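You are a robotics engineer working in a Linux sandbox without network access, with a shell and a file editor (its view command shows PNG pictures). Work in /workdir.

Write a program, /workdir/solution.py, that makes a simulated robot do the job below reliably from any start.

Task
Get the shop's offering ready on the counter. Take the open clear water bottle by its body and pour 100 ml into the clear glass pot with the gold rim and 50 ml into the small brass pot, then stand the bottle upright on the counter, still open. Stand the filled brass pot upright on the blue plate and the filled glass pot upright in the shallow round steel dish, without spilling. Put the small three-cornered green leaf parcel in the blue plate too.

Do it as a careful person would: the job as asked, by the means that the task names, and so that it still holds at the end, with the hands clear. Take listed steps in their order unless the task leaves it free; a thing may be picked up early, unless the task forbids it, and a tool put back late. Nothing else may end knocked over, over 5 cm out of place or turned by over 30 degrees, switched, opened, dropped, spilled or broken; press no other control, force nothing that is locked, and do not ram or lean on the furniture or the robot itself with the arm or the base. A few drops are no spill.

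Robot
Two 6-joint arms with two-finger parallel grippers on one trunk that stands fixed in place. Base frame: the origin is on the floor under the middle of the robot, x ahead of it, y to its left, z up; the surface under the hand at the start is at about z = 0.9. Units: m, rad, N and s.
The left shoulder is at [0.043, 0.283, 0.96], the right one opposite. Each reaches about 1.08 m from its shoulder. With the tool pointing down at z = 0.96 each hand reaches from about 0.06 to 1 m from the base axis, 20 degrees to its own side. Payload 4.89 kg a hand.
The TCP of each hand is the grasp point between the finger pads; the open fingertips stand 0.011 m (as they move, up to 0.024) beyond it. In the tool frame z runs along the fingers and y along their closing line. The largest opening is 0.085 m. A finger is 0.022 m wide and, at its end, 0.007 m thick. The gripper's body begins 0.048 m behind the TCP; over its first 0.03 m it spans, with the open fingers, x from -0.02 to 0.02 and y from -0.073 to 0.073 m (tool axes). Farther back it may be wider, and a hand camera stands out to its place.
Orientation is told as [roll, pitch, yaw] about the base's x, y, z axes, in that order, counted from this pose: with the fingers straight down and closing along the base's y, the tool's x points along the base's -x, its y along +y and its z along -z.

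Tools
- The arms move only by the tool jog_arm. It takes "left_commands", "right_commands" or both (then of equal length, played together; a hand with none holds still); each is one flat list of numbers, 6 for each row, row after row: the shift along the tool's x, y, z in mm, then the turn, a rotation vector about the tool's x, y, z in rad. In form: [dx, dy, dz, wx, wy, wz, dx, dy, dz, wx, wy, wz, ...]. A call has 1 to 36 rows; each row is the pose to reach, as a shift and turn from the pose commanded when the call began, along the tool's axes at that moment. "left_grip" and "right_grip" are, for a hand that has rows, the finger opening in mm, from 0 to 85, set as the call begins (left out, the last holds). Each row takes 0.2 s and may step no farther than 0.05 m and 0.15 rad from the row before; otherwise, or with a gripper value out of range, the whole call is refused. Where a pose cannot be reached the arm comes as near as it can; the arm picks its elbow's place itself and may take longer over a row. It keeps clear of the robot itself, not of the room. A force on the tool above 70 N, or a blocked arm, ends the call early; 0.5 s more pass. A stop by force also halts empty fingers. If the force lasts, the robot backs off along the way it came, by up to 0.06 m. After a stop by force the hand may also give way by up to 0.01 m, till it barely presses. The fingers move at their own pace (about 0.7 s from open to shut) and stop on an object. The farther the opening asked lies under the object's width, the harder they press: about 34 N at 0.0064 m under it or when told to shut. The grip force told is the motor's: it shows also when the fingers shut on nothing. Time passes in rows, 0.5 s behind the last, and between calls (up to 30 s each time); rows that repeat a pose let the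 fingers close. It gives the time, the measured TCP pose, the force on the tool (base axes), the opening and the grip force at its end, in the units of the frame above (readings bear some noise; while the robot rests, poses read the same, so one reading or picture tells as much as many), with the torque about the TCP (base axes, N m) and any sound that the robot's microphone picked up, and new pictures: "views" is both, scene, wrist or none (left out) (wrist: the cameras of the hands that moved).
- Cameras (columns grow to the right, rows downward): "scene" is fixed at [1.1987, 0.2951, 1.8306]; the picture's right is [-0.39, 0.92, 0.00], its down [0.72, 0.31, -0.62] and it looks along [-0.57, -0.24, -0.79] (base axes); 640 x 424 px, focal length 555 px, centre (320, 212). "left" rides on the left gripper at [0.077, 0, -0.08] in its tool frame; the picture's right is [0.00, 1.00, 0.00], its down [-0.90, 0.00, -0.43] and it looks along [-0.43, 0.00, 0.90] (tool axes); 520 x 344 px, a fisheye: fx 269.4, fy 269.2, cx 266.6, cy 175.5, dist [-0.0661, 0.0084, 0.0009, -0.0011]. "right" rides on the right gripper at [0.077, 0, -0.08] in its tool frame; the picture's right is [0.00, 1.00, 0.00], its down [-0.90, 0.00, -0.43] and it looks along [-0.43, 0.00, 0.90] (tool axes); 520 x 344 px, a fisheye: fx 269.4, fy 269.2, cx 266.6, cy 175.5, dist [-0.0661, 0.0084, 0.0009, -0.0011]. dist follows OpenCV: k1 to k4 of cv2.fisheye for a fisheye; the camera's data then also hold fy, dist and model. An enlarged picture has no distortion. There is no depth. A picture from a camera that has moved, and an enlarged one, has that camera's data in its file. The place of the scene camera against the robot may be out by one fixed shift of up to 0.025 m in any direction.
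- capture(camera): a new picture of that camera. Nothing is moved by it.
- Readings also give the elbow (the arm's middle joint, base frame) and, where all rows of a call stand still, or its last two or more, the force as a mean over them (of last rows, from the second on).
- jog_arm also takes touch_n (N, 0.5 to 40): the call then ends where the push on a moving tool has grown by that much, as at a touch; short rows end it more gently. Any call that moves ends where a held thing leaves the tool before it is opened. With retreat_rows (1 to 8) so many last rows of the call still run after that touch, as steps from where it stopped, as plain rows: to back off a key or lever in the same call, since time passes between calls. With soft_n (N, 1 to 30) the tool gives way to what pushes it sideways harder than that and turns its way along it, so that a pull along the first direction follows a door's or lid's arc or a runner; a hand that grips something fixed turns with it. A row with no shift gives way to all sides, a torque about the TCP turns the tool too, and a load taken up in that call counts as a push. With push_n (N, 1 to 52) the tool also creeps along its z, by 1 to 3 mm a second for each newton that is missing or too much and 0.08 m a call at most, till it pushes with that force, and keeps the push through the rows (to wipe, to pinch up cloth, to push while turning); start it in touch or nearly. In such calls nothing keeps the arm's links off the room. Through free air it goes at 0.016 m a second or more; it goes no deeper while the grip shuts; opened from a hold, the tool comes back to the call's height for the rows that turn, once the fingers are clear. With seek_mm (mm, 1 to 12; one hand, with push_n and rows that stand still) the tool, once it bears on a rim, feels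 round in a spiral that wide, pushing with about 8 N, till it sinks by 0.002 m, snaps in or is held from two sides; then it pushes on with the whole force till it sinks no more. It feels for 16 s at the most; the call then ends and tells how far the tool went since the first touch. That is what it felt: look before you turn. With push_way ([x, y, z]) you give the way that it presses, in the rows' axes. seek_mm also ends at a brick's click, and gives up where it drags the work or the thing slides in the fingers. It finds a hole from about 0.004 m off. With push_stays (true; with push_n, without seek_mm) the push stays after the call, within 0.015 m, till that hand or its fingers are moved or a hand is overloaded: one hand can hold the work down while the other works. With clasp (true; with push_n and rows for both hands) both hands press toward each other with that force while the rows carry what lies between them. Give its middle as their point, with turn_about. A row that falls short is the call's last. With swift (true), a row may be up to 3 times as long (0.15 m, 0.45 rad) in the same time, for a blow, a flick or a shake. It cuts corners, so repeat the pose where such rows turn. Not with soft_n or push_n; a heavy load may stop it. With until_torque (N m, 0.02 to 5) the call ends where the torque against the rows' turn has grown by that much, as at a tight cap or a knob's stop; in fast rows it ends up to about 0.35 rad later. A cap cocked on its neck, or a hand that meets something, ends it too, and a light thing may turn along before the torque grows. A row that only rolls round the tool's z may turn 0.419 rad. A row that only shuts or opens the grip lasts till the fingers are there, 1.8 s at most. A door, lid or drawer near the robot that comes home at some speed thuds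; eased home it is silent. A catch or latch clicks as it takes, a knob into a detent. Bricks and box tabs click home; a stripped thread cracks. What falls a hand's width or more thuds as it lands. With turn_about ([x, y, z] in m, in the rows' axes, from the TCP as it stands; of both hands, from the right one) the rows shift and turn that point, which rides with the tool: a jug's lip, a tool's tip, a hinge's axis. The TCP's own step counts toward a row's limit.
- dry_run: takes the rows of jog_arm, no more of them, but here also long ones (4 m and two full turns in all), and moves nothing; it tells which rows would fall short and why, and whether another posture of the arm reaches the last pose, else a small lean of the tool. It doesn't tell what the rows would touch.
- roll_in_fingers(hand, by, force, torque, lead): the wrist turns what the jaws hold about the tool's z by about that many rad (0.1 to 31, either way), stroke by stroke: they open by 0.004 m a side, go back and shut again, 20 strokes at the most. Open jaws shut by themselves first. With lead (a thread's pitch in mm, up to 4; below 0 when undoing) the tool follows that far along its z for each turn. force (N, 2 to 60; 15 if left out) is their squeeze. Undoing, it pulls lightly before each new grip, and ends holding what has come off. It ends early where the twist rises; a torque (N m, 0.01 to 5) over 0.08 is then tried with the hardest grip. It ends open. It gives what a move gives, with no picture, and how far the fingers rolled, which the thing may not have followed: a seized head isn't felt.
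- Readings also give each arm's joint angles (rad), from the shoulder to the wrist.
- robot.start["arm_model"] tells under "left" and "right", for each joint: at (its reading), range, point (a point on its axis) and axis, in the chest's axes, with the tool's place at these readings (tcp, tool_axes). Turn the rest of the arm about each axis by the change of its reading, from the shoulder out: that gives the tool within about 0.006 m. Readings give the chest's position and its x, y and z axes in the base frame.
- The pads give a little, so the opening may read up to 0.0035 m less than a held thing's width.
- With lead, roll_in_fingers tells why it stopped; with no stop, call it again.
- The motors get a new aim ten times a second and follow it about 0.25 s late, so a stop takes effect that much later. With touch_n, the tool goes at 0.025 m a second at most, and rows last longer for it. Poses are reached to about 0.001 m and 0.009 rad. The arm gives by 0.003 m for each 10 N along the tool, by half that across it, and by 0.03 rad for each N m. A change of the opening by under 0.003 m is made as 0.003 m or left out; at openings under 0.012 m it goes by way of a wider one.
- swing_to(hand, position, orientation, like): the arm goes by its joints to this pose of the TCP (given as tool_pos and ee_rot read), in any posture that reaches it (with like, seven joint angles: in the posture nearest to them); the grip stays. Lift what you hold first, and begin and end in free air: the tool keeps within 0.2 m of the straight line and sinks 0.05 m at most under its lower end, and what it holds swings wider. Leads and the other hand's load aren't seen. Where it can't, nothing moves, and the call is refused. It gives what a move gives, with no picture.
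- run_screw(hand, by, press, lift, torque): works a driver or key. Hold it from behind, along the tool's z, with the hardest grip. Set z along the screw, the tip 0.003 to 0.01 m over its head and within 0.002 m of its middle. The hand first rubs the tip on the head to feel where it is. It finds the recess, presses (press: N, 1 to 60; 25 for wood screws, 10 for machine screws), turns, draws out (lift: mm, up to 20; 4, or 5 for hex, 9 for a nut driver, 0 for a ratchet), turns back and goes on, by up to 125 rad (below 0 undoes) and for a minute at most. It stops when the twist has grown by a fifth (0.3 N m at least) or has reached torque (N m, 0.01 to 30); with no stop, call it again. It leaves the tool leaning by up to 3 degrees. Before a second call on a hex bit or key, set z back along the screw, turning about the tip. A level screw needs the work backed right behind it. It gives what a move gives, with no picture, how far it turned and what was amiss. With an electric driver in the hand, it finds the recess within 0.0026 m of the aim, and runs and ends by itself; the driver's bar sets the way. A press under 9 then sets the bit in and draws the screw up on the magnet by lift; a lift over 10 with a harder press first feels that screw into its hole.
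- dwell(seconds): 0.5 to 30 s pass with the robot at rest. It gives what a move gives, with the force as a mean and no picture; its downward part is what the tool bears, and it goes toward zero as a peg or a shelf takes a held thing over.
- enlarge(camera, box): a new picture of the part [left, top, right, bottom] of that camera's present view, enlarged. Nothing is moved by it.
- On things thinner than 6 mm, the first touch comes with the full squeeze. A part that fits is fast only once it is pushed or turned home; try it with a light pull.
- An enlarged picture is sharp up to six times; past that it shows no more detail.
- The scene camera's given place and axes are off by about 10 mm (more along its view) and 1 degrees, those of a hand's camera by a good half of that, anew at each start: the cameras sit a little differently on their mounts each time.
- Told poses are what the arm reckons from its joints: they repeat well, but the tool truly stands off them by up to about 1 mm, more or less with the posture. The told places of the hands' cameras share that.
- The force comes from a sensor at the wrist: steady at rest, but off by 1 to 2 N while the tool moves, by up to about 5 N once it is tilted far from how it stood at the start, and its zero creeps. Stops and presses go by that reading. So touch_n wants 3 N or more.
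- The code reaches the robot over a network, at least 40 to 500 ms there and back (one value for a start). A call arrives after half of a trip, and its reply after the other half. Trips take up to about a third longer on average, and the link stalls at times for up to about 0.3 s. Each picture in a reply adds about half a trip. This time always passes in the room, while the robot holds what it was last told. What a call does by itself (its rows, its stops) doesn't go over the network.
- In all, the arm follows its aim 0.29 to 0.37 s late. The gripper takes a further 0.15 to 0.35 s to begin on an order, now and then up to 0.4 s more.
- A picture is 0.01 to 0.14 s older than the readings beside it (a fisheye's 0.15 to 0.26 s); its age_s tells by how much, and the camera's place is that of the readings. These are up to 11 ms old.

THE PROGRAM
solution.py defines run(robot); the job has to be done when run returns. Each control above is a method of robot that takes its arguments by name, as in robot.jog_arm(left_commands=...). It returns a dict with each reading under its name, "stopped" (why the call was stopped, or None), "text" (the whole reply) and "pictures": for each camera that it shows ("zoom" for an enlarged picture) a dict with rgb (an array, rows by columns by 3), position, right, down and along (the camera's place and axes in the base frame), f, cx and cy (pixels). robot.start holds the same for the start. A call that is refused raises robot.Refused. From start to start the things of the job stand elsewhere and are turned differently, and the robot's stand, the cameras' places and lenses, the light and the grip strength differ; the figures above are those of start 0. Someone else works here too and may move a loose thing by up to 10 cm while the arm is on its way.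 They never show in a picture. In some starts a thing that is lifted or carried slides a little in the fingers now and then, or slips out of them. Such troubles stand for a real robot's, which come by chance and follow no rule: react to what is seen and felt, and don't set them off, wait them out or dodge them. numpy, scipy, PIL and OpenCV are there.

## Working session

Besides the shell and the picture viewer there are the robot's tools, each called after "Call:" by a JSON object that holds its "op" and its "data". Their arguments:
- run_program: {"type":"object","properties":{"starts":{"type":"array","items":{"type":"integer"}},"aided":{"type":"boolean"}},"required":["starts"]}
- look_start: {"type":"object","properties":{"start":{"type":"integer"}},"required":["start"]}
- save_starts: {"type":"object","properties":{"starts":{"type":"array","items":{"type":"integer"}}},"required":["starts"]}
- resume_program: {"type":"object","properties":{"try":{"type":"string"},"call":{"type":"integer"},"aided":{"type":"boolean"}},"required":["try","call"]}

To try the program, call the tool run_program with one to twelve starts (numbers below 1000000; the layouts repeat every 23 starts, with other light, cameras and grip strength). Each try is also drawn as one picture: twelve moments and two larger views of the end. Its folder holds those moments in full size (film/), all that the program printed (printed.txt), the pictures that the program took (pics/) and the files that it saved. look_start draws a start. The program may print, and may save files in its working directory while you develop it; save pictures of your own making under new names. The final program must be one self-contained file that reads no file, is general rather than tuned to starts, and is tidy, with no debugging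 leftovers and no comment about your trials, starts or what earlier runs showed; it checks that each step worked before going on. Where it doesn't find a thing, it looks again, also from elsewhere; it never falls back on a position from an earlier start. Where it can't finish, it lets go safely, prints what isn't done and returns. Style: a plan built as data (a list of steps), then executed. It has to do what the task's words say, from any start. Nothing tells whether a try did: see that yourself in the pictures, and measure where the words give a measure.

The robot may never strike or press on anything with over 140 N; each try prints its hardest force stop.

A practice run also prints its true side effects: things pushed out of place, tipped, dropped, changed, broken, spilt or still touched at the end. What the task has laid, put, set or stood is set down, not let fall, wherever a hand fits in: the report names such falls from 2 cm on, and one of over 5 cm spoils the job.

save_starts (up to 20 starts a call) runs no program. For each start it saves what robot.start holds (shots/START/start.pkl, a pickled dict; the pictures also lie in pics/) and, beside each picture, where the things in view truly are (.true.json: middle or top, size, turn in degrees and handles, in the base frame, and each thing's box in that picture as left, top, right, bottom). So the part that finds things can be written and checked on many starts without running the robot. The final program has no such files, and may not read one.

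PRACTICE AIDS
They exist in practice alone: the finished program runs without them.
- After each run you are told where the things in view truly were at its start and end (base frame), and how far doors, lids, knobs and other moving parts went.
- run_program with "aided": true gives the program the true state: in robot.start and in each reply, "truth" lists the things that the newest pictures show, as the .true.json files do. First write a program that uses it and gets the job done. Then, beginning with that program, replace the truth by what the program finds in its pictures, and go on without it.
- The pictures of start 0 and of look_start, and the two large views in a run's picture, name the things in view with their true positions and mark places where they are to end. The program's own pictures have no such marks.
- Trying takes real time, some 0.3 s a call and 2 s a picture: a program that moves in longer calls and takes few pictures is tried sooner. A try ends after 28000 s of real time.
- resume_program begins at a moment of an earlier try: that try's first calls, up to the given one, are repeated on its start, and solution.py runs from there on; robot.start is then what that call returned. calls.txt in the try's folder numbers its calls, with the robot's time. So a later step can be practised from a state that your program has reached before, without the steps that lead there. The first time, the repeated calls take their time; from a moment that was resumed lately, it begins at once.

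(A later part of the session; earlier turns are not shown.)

View /workdir/view/m0.png

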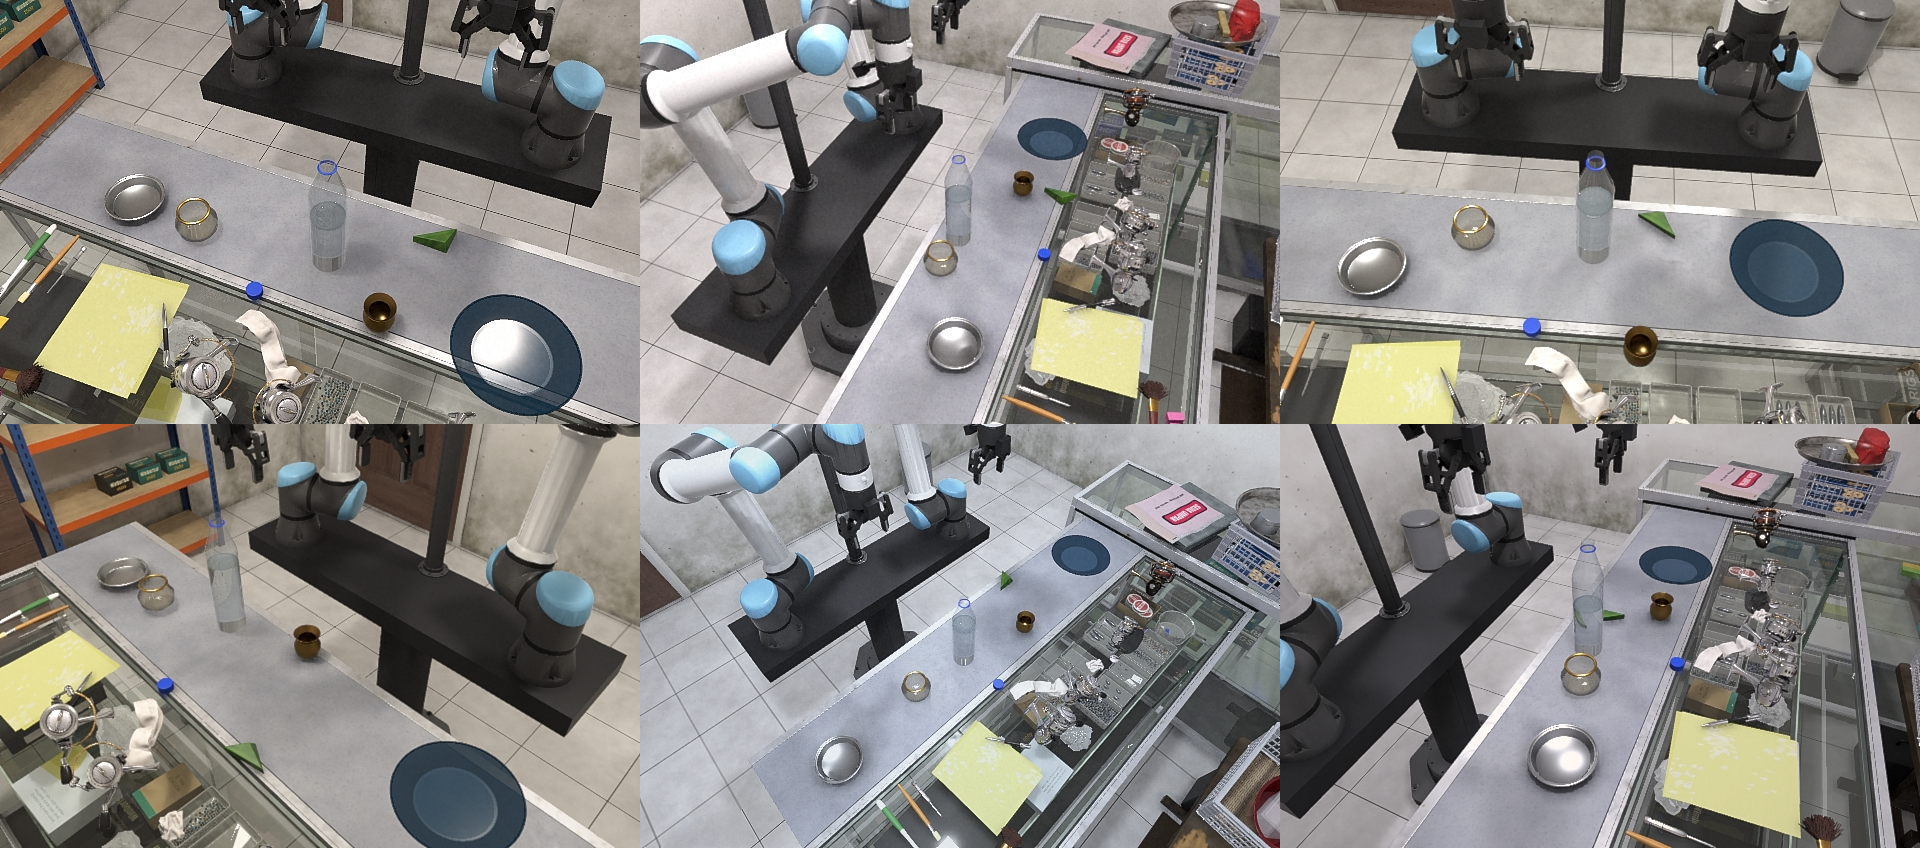

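View /workdir/view/m6.png

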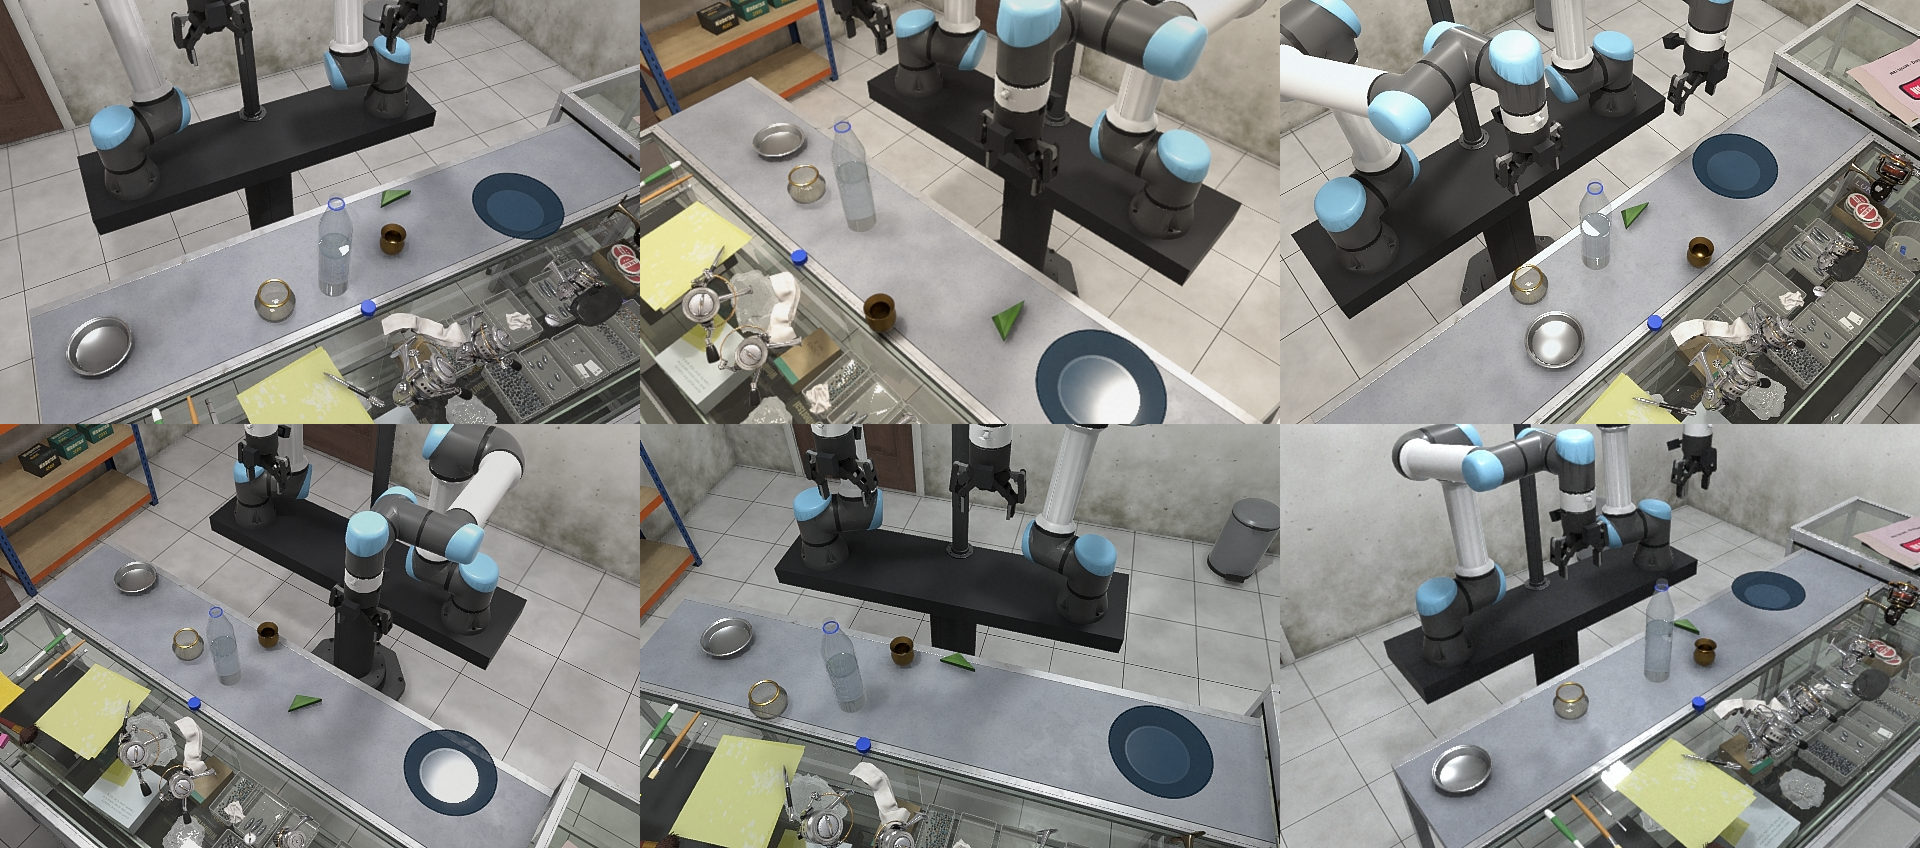

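View /workdir/view/m12.png

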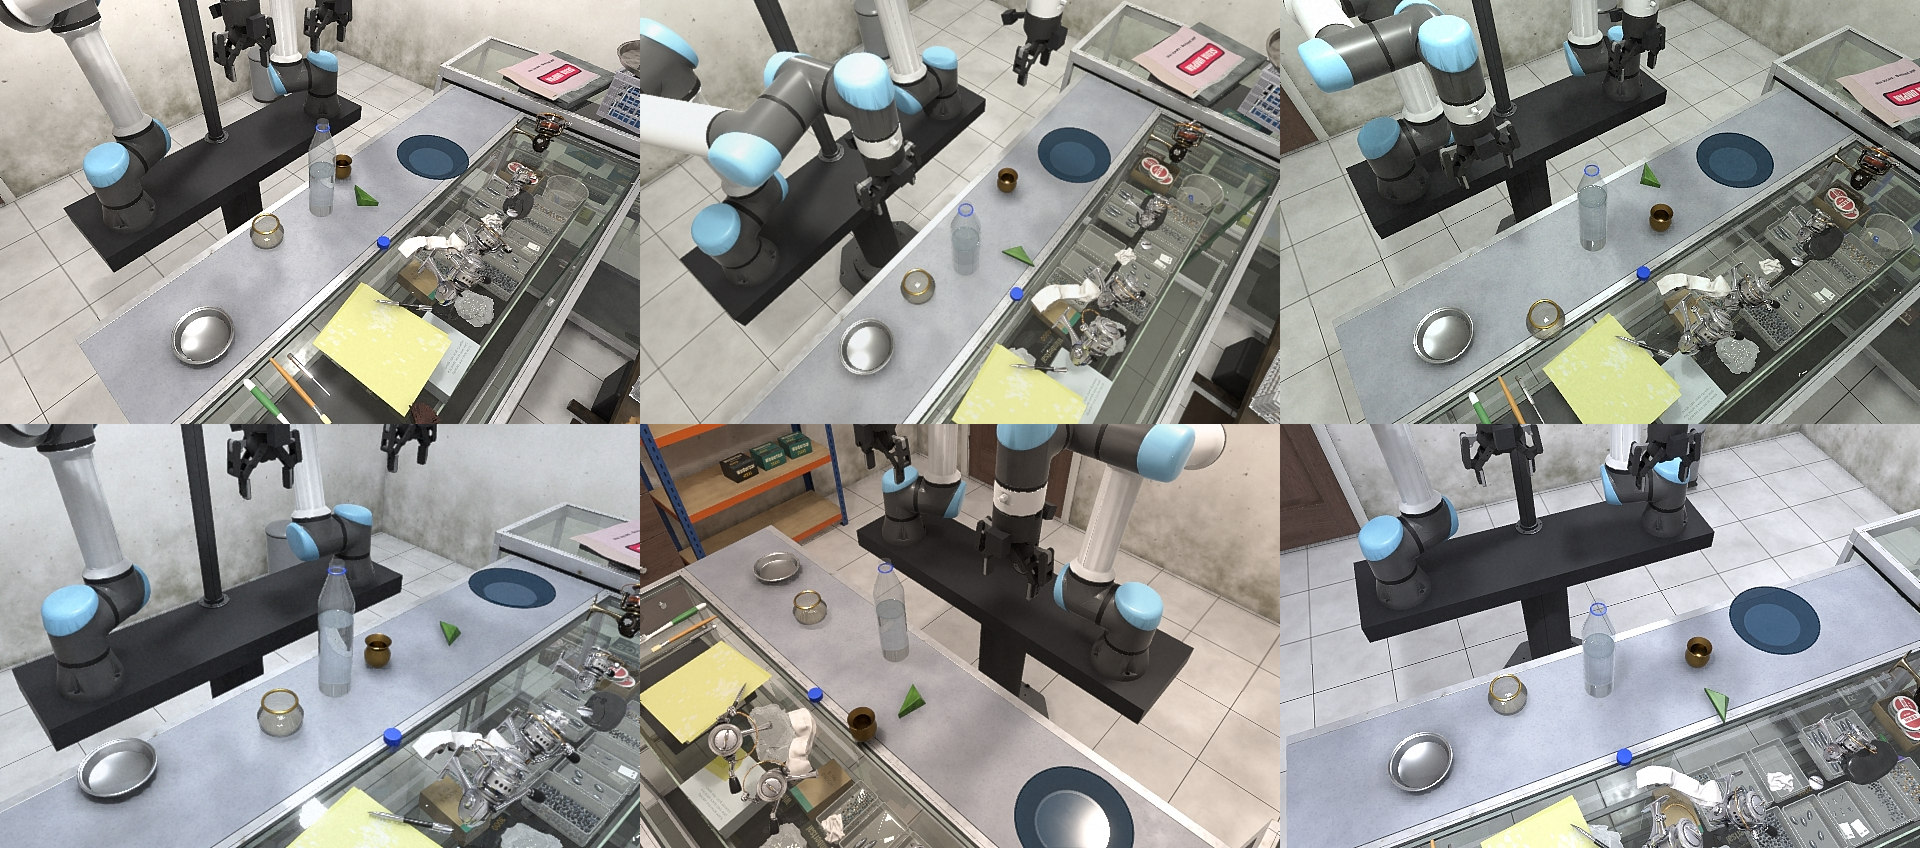

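View /workdir/view/m18.png

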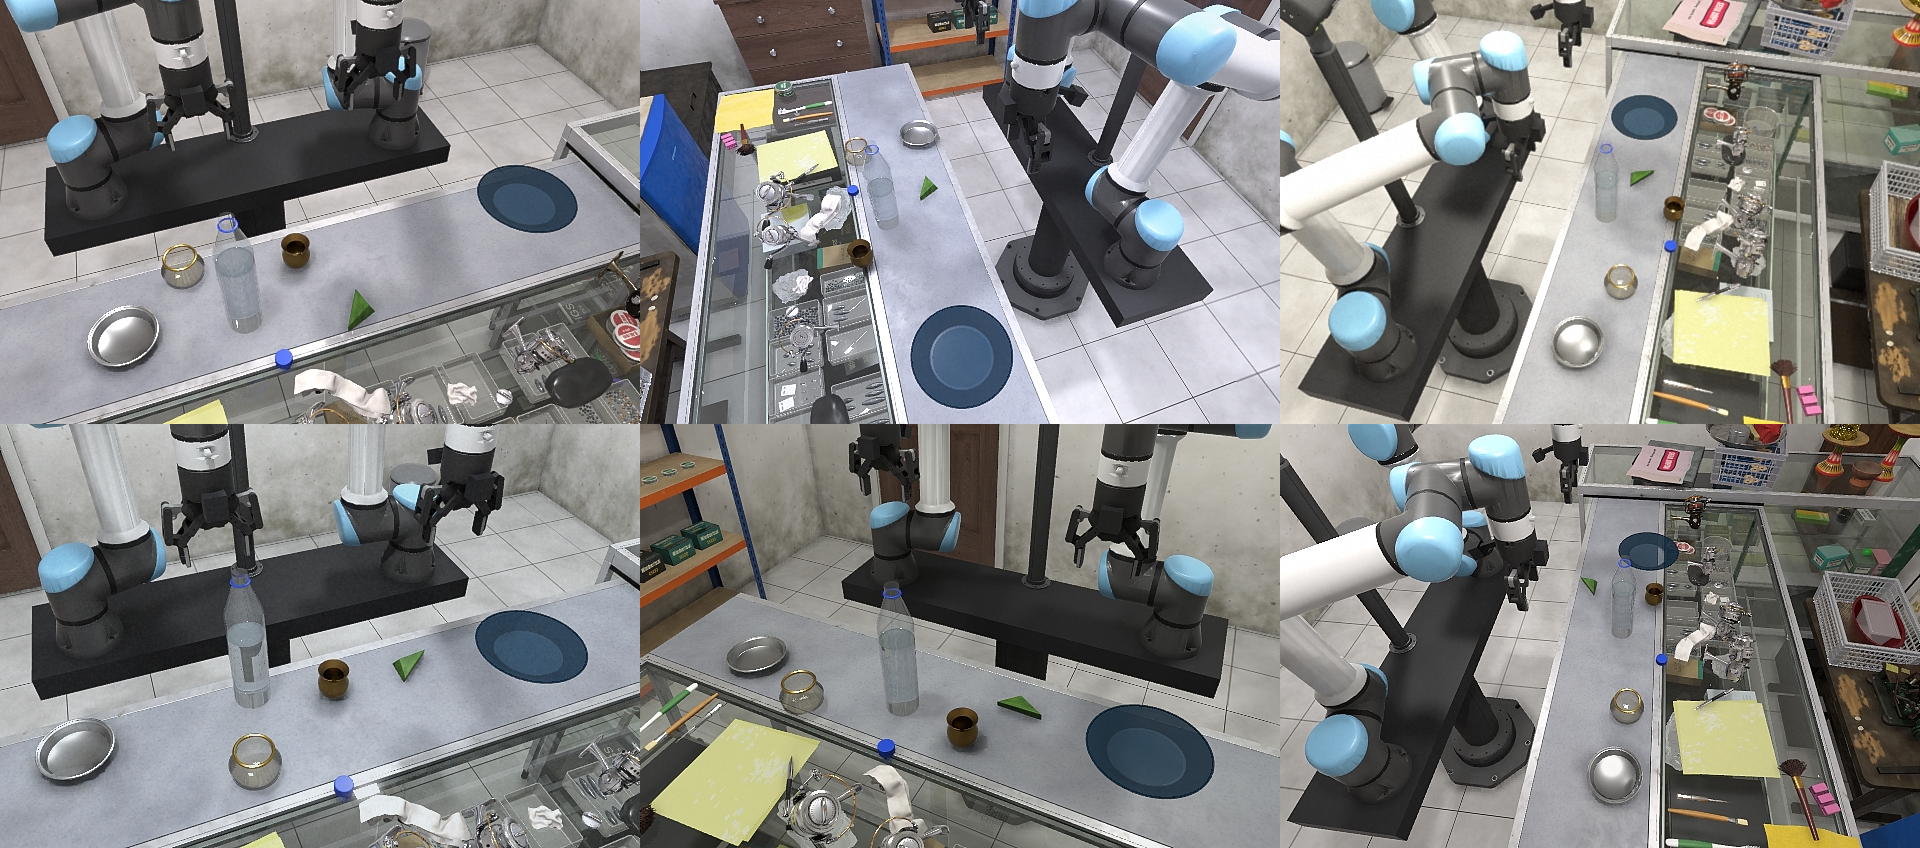

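```bash
cd /workdir; cat > lib.py <<'EOF'
import numpy as np, cv2, pickle, time
from scipy.spatial.transform import Rotation as Rot
R0=np.diag([-1.,1,-1])
def rpy(r,p,y): return Rot.from_euler('xyz',[r,p,y]).as_matrix()@R0
def to_rpy(R): return Rot.from_matrix(R@R0).as_euler('xyz')
def rv(v): return Rot.from_rotvec(v).as_matrix()
def lg(R): return Rot.from_matrix(R).as_rotvec()
def tool(az,pitch,roll=0.):
    "tool z points along azimuth az, pitch below horizontal; camera underneath"
    return rv([0,0,az])@rv([0,pitch-np.pi/2,0])@R0@rv([0,0,roll])
class Arm:
    def __init__(s,robot,side):
        s.robot,s.side=robot,side; s.sync(robot.start); s.r=robot.start
    def meas(s,r=None):
        r=r or s.r
        return np.array(r[s.side+'_tool_pos']),rpy(*r[s.side+'_ee_rot'])
    def sync(s,r): s.p,s.R=s.meas(r)
    def rows(s,poses,grip=None,**kw):
        for i in range(0,len(poses),36):
            ch=poses[i:i+36]; flat=[]
            for p,R in ch: flat+=list(s.R.T@(p-s.p)*1000)+list(lg(s.R.T@R))
            a={s.side+'_commands':[float(x) for x in flat]}
            if grip is not None: a[s.side+'_grip']=float(grip)
            s.r=s.robot.jog_arm(**a,**kw)
            if s.r['stopped']:
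                print('STOP',s.r['stopped']); s.sync(s.r); return s.r
            s.p,s.R=ch[-1]
        return s.r
    def move(s,p=None,R=None,step=0.04,turn=0.12,hold=0,**kw):
        p=s.p if p is None else np.array(p,float); R=s.R if R is None else R
        w=lg(s.R.T@R); n=int(max(1,np.ceil(max(np.linalg.norm(p-s.p)/step,np.linalg.norm(w)/turn))))
        poses=[(s.p+(p-s.p)*k/n,s.R@rv(w*k/n)) for k in range(1,n+1)]+[(p,R)]*hold
        return s.rows(poses,**kw)
def camarr(c): return np.array(c['position']),np.array([c['right'],c['down'],c['along']])
def project(c,P):
    o,A=camarr(c); q=(np.asarray(P,float)-o)@A.T
    if c.get('model')=='fisheye':
        r=np.hypot(q[...,0],q[...,1]); th=np.arctan2(r,q[...,2]); k=c['dist']; t2=th*th
        d=th*(1+t2*(k[0]+t2*(k[1]+t2*(k[2]+t2*k[3]))))/np.maximum(r,1e-9)
        return np.stack([c['cx']+c['f']*q[...,0]*d,c['cy']+c['fy']*q[...,1]*d],-1)
    return np.stack([c['cx']+c['f']*q[...,0]/q[...,2],c['cy']+c['f']*q[...,1]/q[...,2]],-1)
def things(r): 
    t=r['truth']
    if isinstance(t,dict): t=t.get('things',t)
    return {x['name']:x for x in t}
EOF
cat > exp1.py <<'EOF'
def run(robot):
    print(robot.start['truth'])
    T=things(robot.start)
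    L,Rr=Arm(robot,'left'),Arm(robot,'right')
    for i in range(4):
        r=robot.dwell(seconds=2); print(r['time'],r['left_force'],r['left_moment'],r['right_force'],r['right_moment'])
    print(r['text']); print(r.keys())
    sc=robot.start['pictures']['scene']
    for n in ['water bottle','glass pot','brass pot','leaf parcel','parts dish','blue plate']:
        u,v=project(sc,T[n]['centre']); h=70 if n in('water bottle','blue plate') else 35
        r=robot.enlarge(camera='scene',box=[int(max(0,u-h*1.5)),int(max(0,v-h)),int(min(640,u+h*1.5)),int(min(424,v+h))])
        z=r['pictures']['zoom']; print(n,{k:(v.shape if k=='rgb' else v) for k,v in z.items()})
    print(r['text'])
    Rr.move([0.40,-0.40,1.25]); 
    r=Rr.move([0.42,-0.30,1.06],tool(0.5,0.45),views='both'); print(r['text'])
    r=L.move([0.45,0.42,1.25]); r=L.move([0.47,0.38,1.06],tool(-0.7,0.45),views='both'); print(r['text'])
    for side,names in (('right',['water bottle','glass pot','parts dish']),('left',['brass pot','water bottle','leaf parcel','blue plate'])):
        c=robot.capture(camera=side)['pictures'][side]
        for n in names:
            u,v=project(c,T[n]['centre']); h=110 if n in('water bottle','blue plate') else 40
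            try:
                r=robot.enlarge(camera=side,box=[int(max(0,u-h*1.5)),int(max(0,v-h)),int(min(520,u+h*1.5)),int(min(344,v+h))])
                z=r['pictures']['zoom']; print(n,u,v,{k:(v.shape if k=='rgb' else v) for k,v in z.items()})
            except robot.Refused as e: print(n,e)
EOF
cat lib.py exp1.py > solution.py
```

```text
(no output)
```

Call:
{"op": "run_program", "data": {"starts": [0], "aided": true}}

```text
start 0: the program ran to its end; ended at 29 s after 23 calls; force stops 0; side effects: none; picture: runs/003_start0/film.png
truly, at the start (base frame, m): water bottle middle [0.647, 0.05, 1.041], turned -74.0 degrees; glass pot middle [0.683, -0.223, 0.934], turned 20.0 degrees; brass pot middle [0.74, 0.186, 0.93], turned 148.0 degrees; counter top top [0.823, 0.05, 0.9], turned -90.0 degrees; blue plate middle [0.714, 0.422, 0.913], turned -95.0 degrees; parts dish middle [0.668, -0.387, 0.911], turned -117.0 degrees; leaf parcel middle [0.533, 0.241, 0.91], turned 128.0 degrees
truly, at the end (base frame, m): water bottle middle [0.647, 0.05, 1.041], turned -74.0 degrees; glass pot middle [0.683, -0.223, 0.934], turned 20.0 degrees; brass pot middle [0.74, 0.186, 0.93], turned 148.0 degrees; counter top top [0.823, 0.05, 0.9], turned -90.0 degrees; blue plate middle [0.714, 0.422, 0.913], turned -95.0 degrees; parts dish middle [0.668, -0.387, 0.911], turned -117.0 degrees; leaf parcel middle [0.533, 0.241, 0.91], turned 128.0 degrees
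.7]
right_moment: [0.02, -0.2, -0.08]
right_grip_width: 0.0853
right_grip_force: 0.0
right_joint angles: [-0.644, -0.918, 0.0, 2.442, 1.993, 0.892, -0.815]
right_elbow: [-0.206, -0.2109, 1.218]
left joints allow a turn about the tool's z of: [1.222, -4.712]
chest position: [0.0001, 0.0001, 0.96]
chest axes: [[1.0, 0.0, 0.0], [0.0, 1.0, -0.0001], [0.0, 0.0001, 1.0]]
water bottle 403.3288187990147 207.23723745679155 {'position': array([ 0.3111, -0.3672,  1.1144]), 'right': array([-0.3539,  0.9336,  0.0565]), 'down': array([0.3144, 0.0619, 0.9473]), 'along': array([ 0.8809,  0.353 , -0.3154]), 'f': 195.3, 'cx': 100.9, 'cy': 100.9, 'age_s': 0.193, 'rgb': (520, 520, 3)}
glass pot 262.17505921869633 147.77322692186624 {'position': array([ 0.3111, -0.3672,  1.1144]), 'right': array([-0.3539,  0.9336,  0.0565]), 'down': array([0.3143, 0.0619, 0.9473]), 'along': array([ 0.8809,  0.353 , -0.3154]), 'f': 1113.4, 'cx': 280.5, 'cy': 384.4, 'age_s': 0.198, 'rgb': (520, 520, 3)}
parts dish 162.13959520153264 120.93421859324687 {'position': array([ 0.3111, -0.3672,  1.1144]), 'right': array([-0.3539,  0.9336,  0.0565]), 'down': array([0.3143, 0.0619, 0.9473]), 'along': array([ 0.8809,  0.353 , -0.3153]), 'f': 856.3, 'cx': 663.2, 'cy': 477.4, 'age_s': 0.185, 'rgb': (520, 520, 3)}
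brass pot 281.3290704756924 119.96352333119424 {'position': array([0.3898, 0.4488, 1.0251]), 'right': array([ 0.6432,  0.7657, -0.0039]), 'down': array([ 0.0078, -0.0014,  1.    ]), 'along': array([ 0.7657, -0.6432, -0.0069]), 'f': 1077.7, 'cx': 194.8, 'cy': 503.7, 'age_s': 0.225, 'rgb': (520, 520, 3)}
water bottle 186.4333576276997 186.07407714125566 {'position': array([0.3898, 0.4488, 1.0251]), 'right': array([ 0.6432,  0.7657, -0.0038]), 'down': array([ 0.0077, -0.0014,  1.    ]), 'along': array([ 0.7657, -0.6432, -0.0069]), 'f': 250.8, 'cx': 430.2, 'cy': 236.4, 'age_s': 0.243, 'rgb': (520, 520, 3)}
leaf parcel 200.2860418428753 62.33370089729951 {'position': array([0.3898, 0.4488, 1.0251]), 'right': array([ 0.6432,  0.7657, -0.0039]), 'down': array([ 0.0078, -0.0014,  1.    ]), 'along': array([ 0.7657, -0.6432, -0.0069]), 'f': 885.6, 'cx': 542.2, 'cy': 713.4, 'age_s': 0.214, 'rgb': (520, 520, 3)}
blue plate 421.7011612850738 85.38300881091678 {'position': array([0.3898, 0.4489, 1.0251]), 'right': array([ 0.6432,  0.7657, -0.0039]), 'down': array([ 0.0078, -0.0015,  1.    ]), 'along': array([ 0.7657, -0.6432, -0.0069]), 'f': 229.6, 'cx': 27.4, 'cy': 492.2, 'age_s': 0.244, 'rgb': (520, 520, 3)}
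```

```bash
cd /workdir; ls runs/003_start0 runs/003_start0/pics; cut -c1-400 runs/003_start0/printed.txt | head -90; python3 -c "
from PIL import Image
import glob
fs=sorted(glob.glob('runs/003_start0/pics/*zoom*.png'))
W=Image.new('RGB',(640*3,640*2))
for i,f in enumerate(fs[:6]):
    im=Image.open(f); print(f,im.size); W.paste(im,((i%3)*640,(i//3)*640))
W.save('view/a.png')
"
```

```text
runs/003_start0:
calls.txt
film
film.png
pics
printed.txt
solution.py

runs/003_start0/pics:
000_left.json
000_left.png
000_right.json
000_right.png
000_scene.json
000_scene.png
007_zoom.json
007_zoom.png
008_zoom.json
008_zoom.png
009_zoom.json
009_zoom.png
010_zoom.json
010_zoom.png
011_zoom.json
011_zoom.png
012_zoom.json
012_zoom.png
015_right.json
015_right.png
015_scene.json
015_scene.png
017_left.json
017_left.png
017_scene.json
017_scene.png
018_right.json
018_right.png
019_zoom.json
019_zoom.png
020_zoom.json
020_zoom.png
021_zoom.json
021_zoom.png
022_left.json
022_left.png
023_zoom.json
023_zoom.png
024_zoom.json
024_zoom.png
025_zoom.json
025_zoom.png
026_zoom.json
026_zoom.png
[{'name': 'water bottle', 'centre': [0.647, 0.05, 1.041], 'size': [0.068, 0.068, 0.283], 'yaw': -74.0, 'tilt': 0, 'foot_top_z': [0.9, 1.183]}, {'name': 'glass pot', 'centre': [0.683, -0.223, 0.934], 'size': [0.086, 0.084, 0.069], 'yaw': 20.0, 'tilt': 0, 'foot_top_z': [0.9, 0.969]}, {'name': 'brass pot', 'centre': [0.74, 0.186, 0.93], 'size': [0.058, 0.057, 0.06], 'yaw': 148.0, 'tilt': 0, 'foot_top
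2.8 [0.1, 0.1, 0.1] [-0.02, 0.02, 0.0] [0.2, -0.1, 0.2] [0.0, 0.03, 0.0]
5.5 [-0.1, 0.1, -0.1] [-0.01, -0.02, 0.0] [0.1, 0.2, 0.0] [-0.02, 0.01, -0.01]
8.3 [0.0, -0.1, 0.2] [0.02, 0.0, 0.0] [-0.1, 0.1, 0.1] [-0.01, -0.01, -0.01]
11.2 [-0.3, 0.3, 0.0] [-0.04, -0.05, 0.0] [0.0, 0.1, 0.2] [-0.02, 0.01, 0.0]
time: 11.2
left_tool_pos: [0.4077, 0.2424, 1.2684]
left_ee_rot: [0.0, 0.0, 0.0]
left_force: [-0.3, 0.3, 0.0]
left_mean force: [0.02, 0.05, -0.01]
left_moment: [-0.04, -0.05, 0.0]
left_grip_width: 0.0853
left_grip_force: 0.1
left_joint angles: [0.122, -0.239, 0.0, 1.452, 1.213, 1.571, 0.122]
left_elbow: [-0.0409, 0.425, 1.373]
right_tool_pos: [0.4467, -0.1586, 1.2382]
right_ee_rot: [0.0, 0.0, 0.0]
right_force: [0.0, 0.1, 0.2]
right_mean force: [-0.04, 0.07, 0.08]
right_moment: [-0.02, 0.01, 0.0]
right_grip_width: 0.0853
right_grip_force: 0.1
right_joint angles: [0.304, -0.077, 0.0, 1.4, 1.321, 1.571, 0.302]
right_elbow: [0.0269, -0.423, 1.3839]
chest position: [0.0001, -0.0, 0.96]
chest axes: [[1.0, 0.0, 0.0], [0.0, 1.0, 0.0], [0.0, 0.0, 1.0]]
dict_keys(['stopped', 'text', 'time', 'left_tool_pos', 'left_ee_rot', 'left_force', 'left_mean force', 'left_moment', 'left_grip_width', 'left_grip_force', 'left_joint angles', 'left_elbow', 'right_tool_pos', 'right_ee_rot', 'right_force', 'right_mean force', 'right_moment', 'right_grip_width', 'right_grip_force', 'right_joint angles', 'right_elbow', 'chest position', 'chest axes', 'truth', 'pictu
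water bottle {'position': array([1.1987, 0.2951, 1.8306]), 'right': array([-0.3901,  0.9208,  0.    ]), 'down': array([ 0.7243,  0.3069, -0.6174]), 'along': array([-0.5685, -0.2409, -0.7867]), 'f': 1681.9, 'cx': 338.2, 'cy': 190.8, 'age_s': 0.038, 'rgb': (424, 640, 3)}
glass pot {'position': array([1.1987, 0.2951, 1.8306]), 'right': array([-0.3901,  0.9208,  0.    ]), 'down': array([ 0.7243,  0.3069, -0.6174]), 'along': array([-0.5685, -0.2409, -0.7867]), 'f': 3363.8, 'cx': 1146.8, 'cy': 151.4, 'age_s': 0.015, 'rgb': (424, 640, 3)}
brass pot {'position': array([1.1987, 0.2951, 1.8306]), 'right': array([-0.3901,  0.9208,  0.    ]), 'down': array([ 0.7243,  0.3069, -0.6174]), 'along': array([-0.5685, -0.2409, -0.7867]), 'f': 3363.8, 'cx': 56.5, 'cy': -430.1, 'age_s': 0.013, 'rgb': (424, 640, 3)}
leaf parcel {'position': array([1.1987, 0.2951, 1.8306]), 'right': array([-0.3901,  0.9208,  0.    ]), 'down': array([ 0.7243,  0.3069, -0.6174]), 'along': array([-0.5685, -0.2409, -0.7867]), 'f': 3363.8, 'cx': -306.9, 'cy': 6.1, 'age_s': 0.043, 'rgb': (424, 640, 3)}
parts dish {'position': array([1.1987, 0.2951, 1.8306]), 'right': array([-0.3901,  0.9208,  0.    ]), 'down': array([ 0.7243,  0.3069, -0.6174]), 'along': array([-0.5685, -0.2409, -0.7867]), 'f': 3363.8, 'cx': 1516.3, 'cy': 290.7, 'age_s': 0.034, 'rgb': (424, 640, 3)}
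blue plate {'position': array([1.1987, 0.2951, 1.8306]), 'right': array([-0.3901,  0.9208,  0.    ]), 'down': array([ 0.7243,  0.3069, -0.6174]), 'along': array([-0.5685, -0.2409, -0.7867]), 'f': 1692.5, 'cx': -213.3, 'cy': -222.1, 'age_s': 0.025, 'rgb': (424, 640, 3)}
3.05 times; it has an f, cx and cy of its own
time: 19.2
left_tool_pos: [0.4077, 0.2423, 1.2684]
left_ee_rot: [0.0, 0.0, 0.0]
left_force: [0.1, 0.1, -0.2]
left_moment: [-0.01, 0.0, 0.0]
left_grip_width: 0.0853
left_grip_force: 0.1
left_joint angles: [0.122, -0.239, 0.0, 1.452, 1.213, 1.571, 0.122]
left_elbow: [-0.0409, 0.425, 1.373]
right_tool_pos: [0.4143, -0.3285, 1.114]
right_ee_rot: [0.078, -0.801, 0.306]
right_force: [-1.0, 0.4, -1.5]
right_moment: [0.0, -0.15, -0.07]
right_grip_width: 0.0853
right_grip_force: 0.0
right_joint angles: [-0.644, -0.918, 0.0, 2.442, 1.995, 0.892, -0.813]
right_elbow: [-0.206, -0.2119, 1.2178]
right hand out of reach, approached as far as the arm can: row 9 (row 9: the arm would meet the robot's body; short by 0.022 m and 0.122 rad)
right joints allow a turn about the tool's z of: [3.84, -2.094]
chest position: [0.0001, -0.0, 0.96]
chest axes: [[1.0, 0.0, 0.0], [0.0, 1.0, 0.0], [0.0, 0.0, 1.0]]
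time: 24.7
left_tool_pos: [0.4702, 0.38, 1.0597]
left_ee_rot: [-0.01, -1.121, -0.689]
left_force: [0.2, -0.7, -1.7]
left_moment: [-0.16, -0.12, 0.0]
left_grip_width: 0.0853
left_grip_force: 0.0
left_joint angles: [-0.925, -0.602, 0.0, 2.522, 1.805, 0.454, -1.693]
left_elbow: [-0.0789, 0.2231, 1.3099]
right_tool_pos: [0.4144, -0.3284, 1.1139]
right_ee_rot: [0.078, -0.801, 0.306]
right_force: [-1.4, 0.3, -1.7]
right_moment: [0.02, -0.2, -0.08]
right_grip_width: 0.0853
right_grip_force: 0.0
right_joint angles: [-0.644, -0.918, 0.0, 2.442, 1.993, 0.892, -0.815]
right_elbow: [-0.206, -0.2109, 1.218]
left joints allow a turn about the tool's z of: [1.222, -4.712]
chest position: [0.0001, 0.0001, 0.96]
chest axes: [[1.0, 0.0, 0.0], [0.0, 1.0, -0.0001], [0.0, 0.0001, 1.0]]
water bottle 403.3288187990147 207.23723745679155 {'position': array([ 0.3111, -0.3672,  1.1144]), 'right': array([-0.3539,  0.9336,  0.0565]), 'down': array([0.3144, 0.0619, 0.9473]), 'along': array([ 0.8809,  0.353 , -0.3154]), 'f': 195.3, 'cx': 100.9, 'cy': 100.9, 'age_s': 0.193, 'rgb': (520, 520, 3)}
glass pot 262.17505921869633 147.77322692186624 {'position': array([ 0.3111, -0.3672,  1.1144]), 'right': array([-0.3539,  0.9336,  0.0565]), 'down': array([0.3143, 0.0619, 0.9473]), 'along': array([ 0.8809,  0.353 , -0.3154]), 'f': 1113.4, 'cx': 280.5, 'cy': 384.4, 'age_s': 0.198, 'rgb': (520, 520, 3)}
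parts dish 162.13959520153264 120.93421859324687 {'position': array([ 0.3111, -0.3672,  1.1144]), 'right': array([-0.3539,  0.9336,  0.0565]), 'down': array([0.3143, 0.0619, 0.9473]), 'along': array([ 0.8809,  0.353 , -0.3153]), 'f': 856.3, 'cx': 663.2, 'cy': 477.4, 'age_s': 0.185, 'rgb': (520, 520, 3)}
brass pot 281.3290704756924 119.96352333119424 {'position': array([0.3898, 0.4488, 1.0251]), 'right': array([ 0.6432,  0.7657, -0.0039]), 'down': array([ 0.0078, -0.0014,  1.    ]), 'along': array([ 0.7657, -0.6432, -0.0069]), 'f': 1077.7, 'cx': 194.8, 'cy': 503.7, 'age_s': 0.225, 'rgb': (520, 520, 3)}
water bottle 186.4333576276997 186.07407714125566 {'position': array([0.3898, 0.4488, 1.0251]), 'right': array([ 0.6432,  0.7657, -0.0038]), 'down': array([ 0.0077, -0.0014,  1.    ]), 'along': array([ 0.7657, -0.6432, -0.0069]), 'f': 250.8, 'cx': 430.2, 'cy': 236.4, 'age_s': 0.243, 'rgb': (520, 520, 3)}
leaf parcel 200.2860418428753 62.33370089729951 {'position': array([0.3898, 0.4488, 1.0251]), 'right': array([ 0.6432,  0.7657, -0.0039]), 'down': array([ 0.0078, -0.0014,  1.    ]), 'along': array([ 0.7657, -0.6432, -0.0069]), 'f': 885.6, 'cx': 542.2, 'cy': 713.4, 'age_s': 0.214, 'rgb': (520, 520, 3)}
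blue plate 421.7011612850738 85.38300881091678 {'position': array([0.3898, 0.4489, 1.0251]), 'right': array([ 0.6432,  0.7657, -0.0039]), 'down': array([ 0.0078, -0.0015,  1.    ]), 'along': array([ 0.7657, -0.6432, -0.0069]), 'f': 229.6, 'cx': 27.4, 'cy': 492.2, 'age_s': 0.244, 'rgb': (520, 520, 3)}
runs/003_start0/pics/007_zoom.png (640, 424)
runs/003_start0/pics/008_zoom.png (640, 424)
runs/003_start0/pics/009_zoom.png (640, 424)
runs/003_start0/pics/010_zoom.png (640, 424)
runs/003_start0/pics/011_zoom.png (640, 424)
runs/003_start0/pics/012_zoom.png (640, 424)
```

```bash
cd /workdir; cat > mont.py <<'EOF'
import sys
from PIL import Image, ImageDraw
def mont(fs,out,cols=3,scale=1.0):
    ims=[Image.open(f).convert('RGB') if isinstance(f,str) else Image.fromarray(f) for f in fs]
    ims=[i.resize((int(i.width*scale),int(i.height*scale)),Image.LANCZOS) for i in ims]
    w=max(i.width for i in ims); h=max(i.height for i in ims)
    W=Image.new('RGB',(w*min(cols,len(ims)),h*((len(ims)+cols-1)//cols)))
    for k,i in enumerate(ims):
        if isinstance(fs[k],str): ImageDraw.Draw(i).text((3,3),fs[k].replace('runs/','').replace('/pics',''),fill=(255,255,0))
        W.paste(i,((k%cols)*w,(k//cols)*h))
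    W.save(out)
if __name__=='__main__': mont(sys.argv[3:],'view/a.png',int(sys.argv[1]),float(sys.argv[2]))
EOF
python3 mont.py 3 0.8 runs/003_start0/pics/0{07,08,09,10,11,12}_zoom.png; cp view/a.png view/b.png;  python3 mont.py 3 1 runs/003_start0/pics/{018_right,020_zoom,021_zoom,022_left,023_zoom,025_zoom}.png
```

```text
(no output)
```

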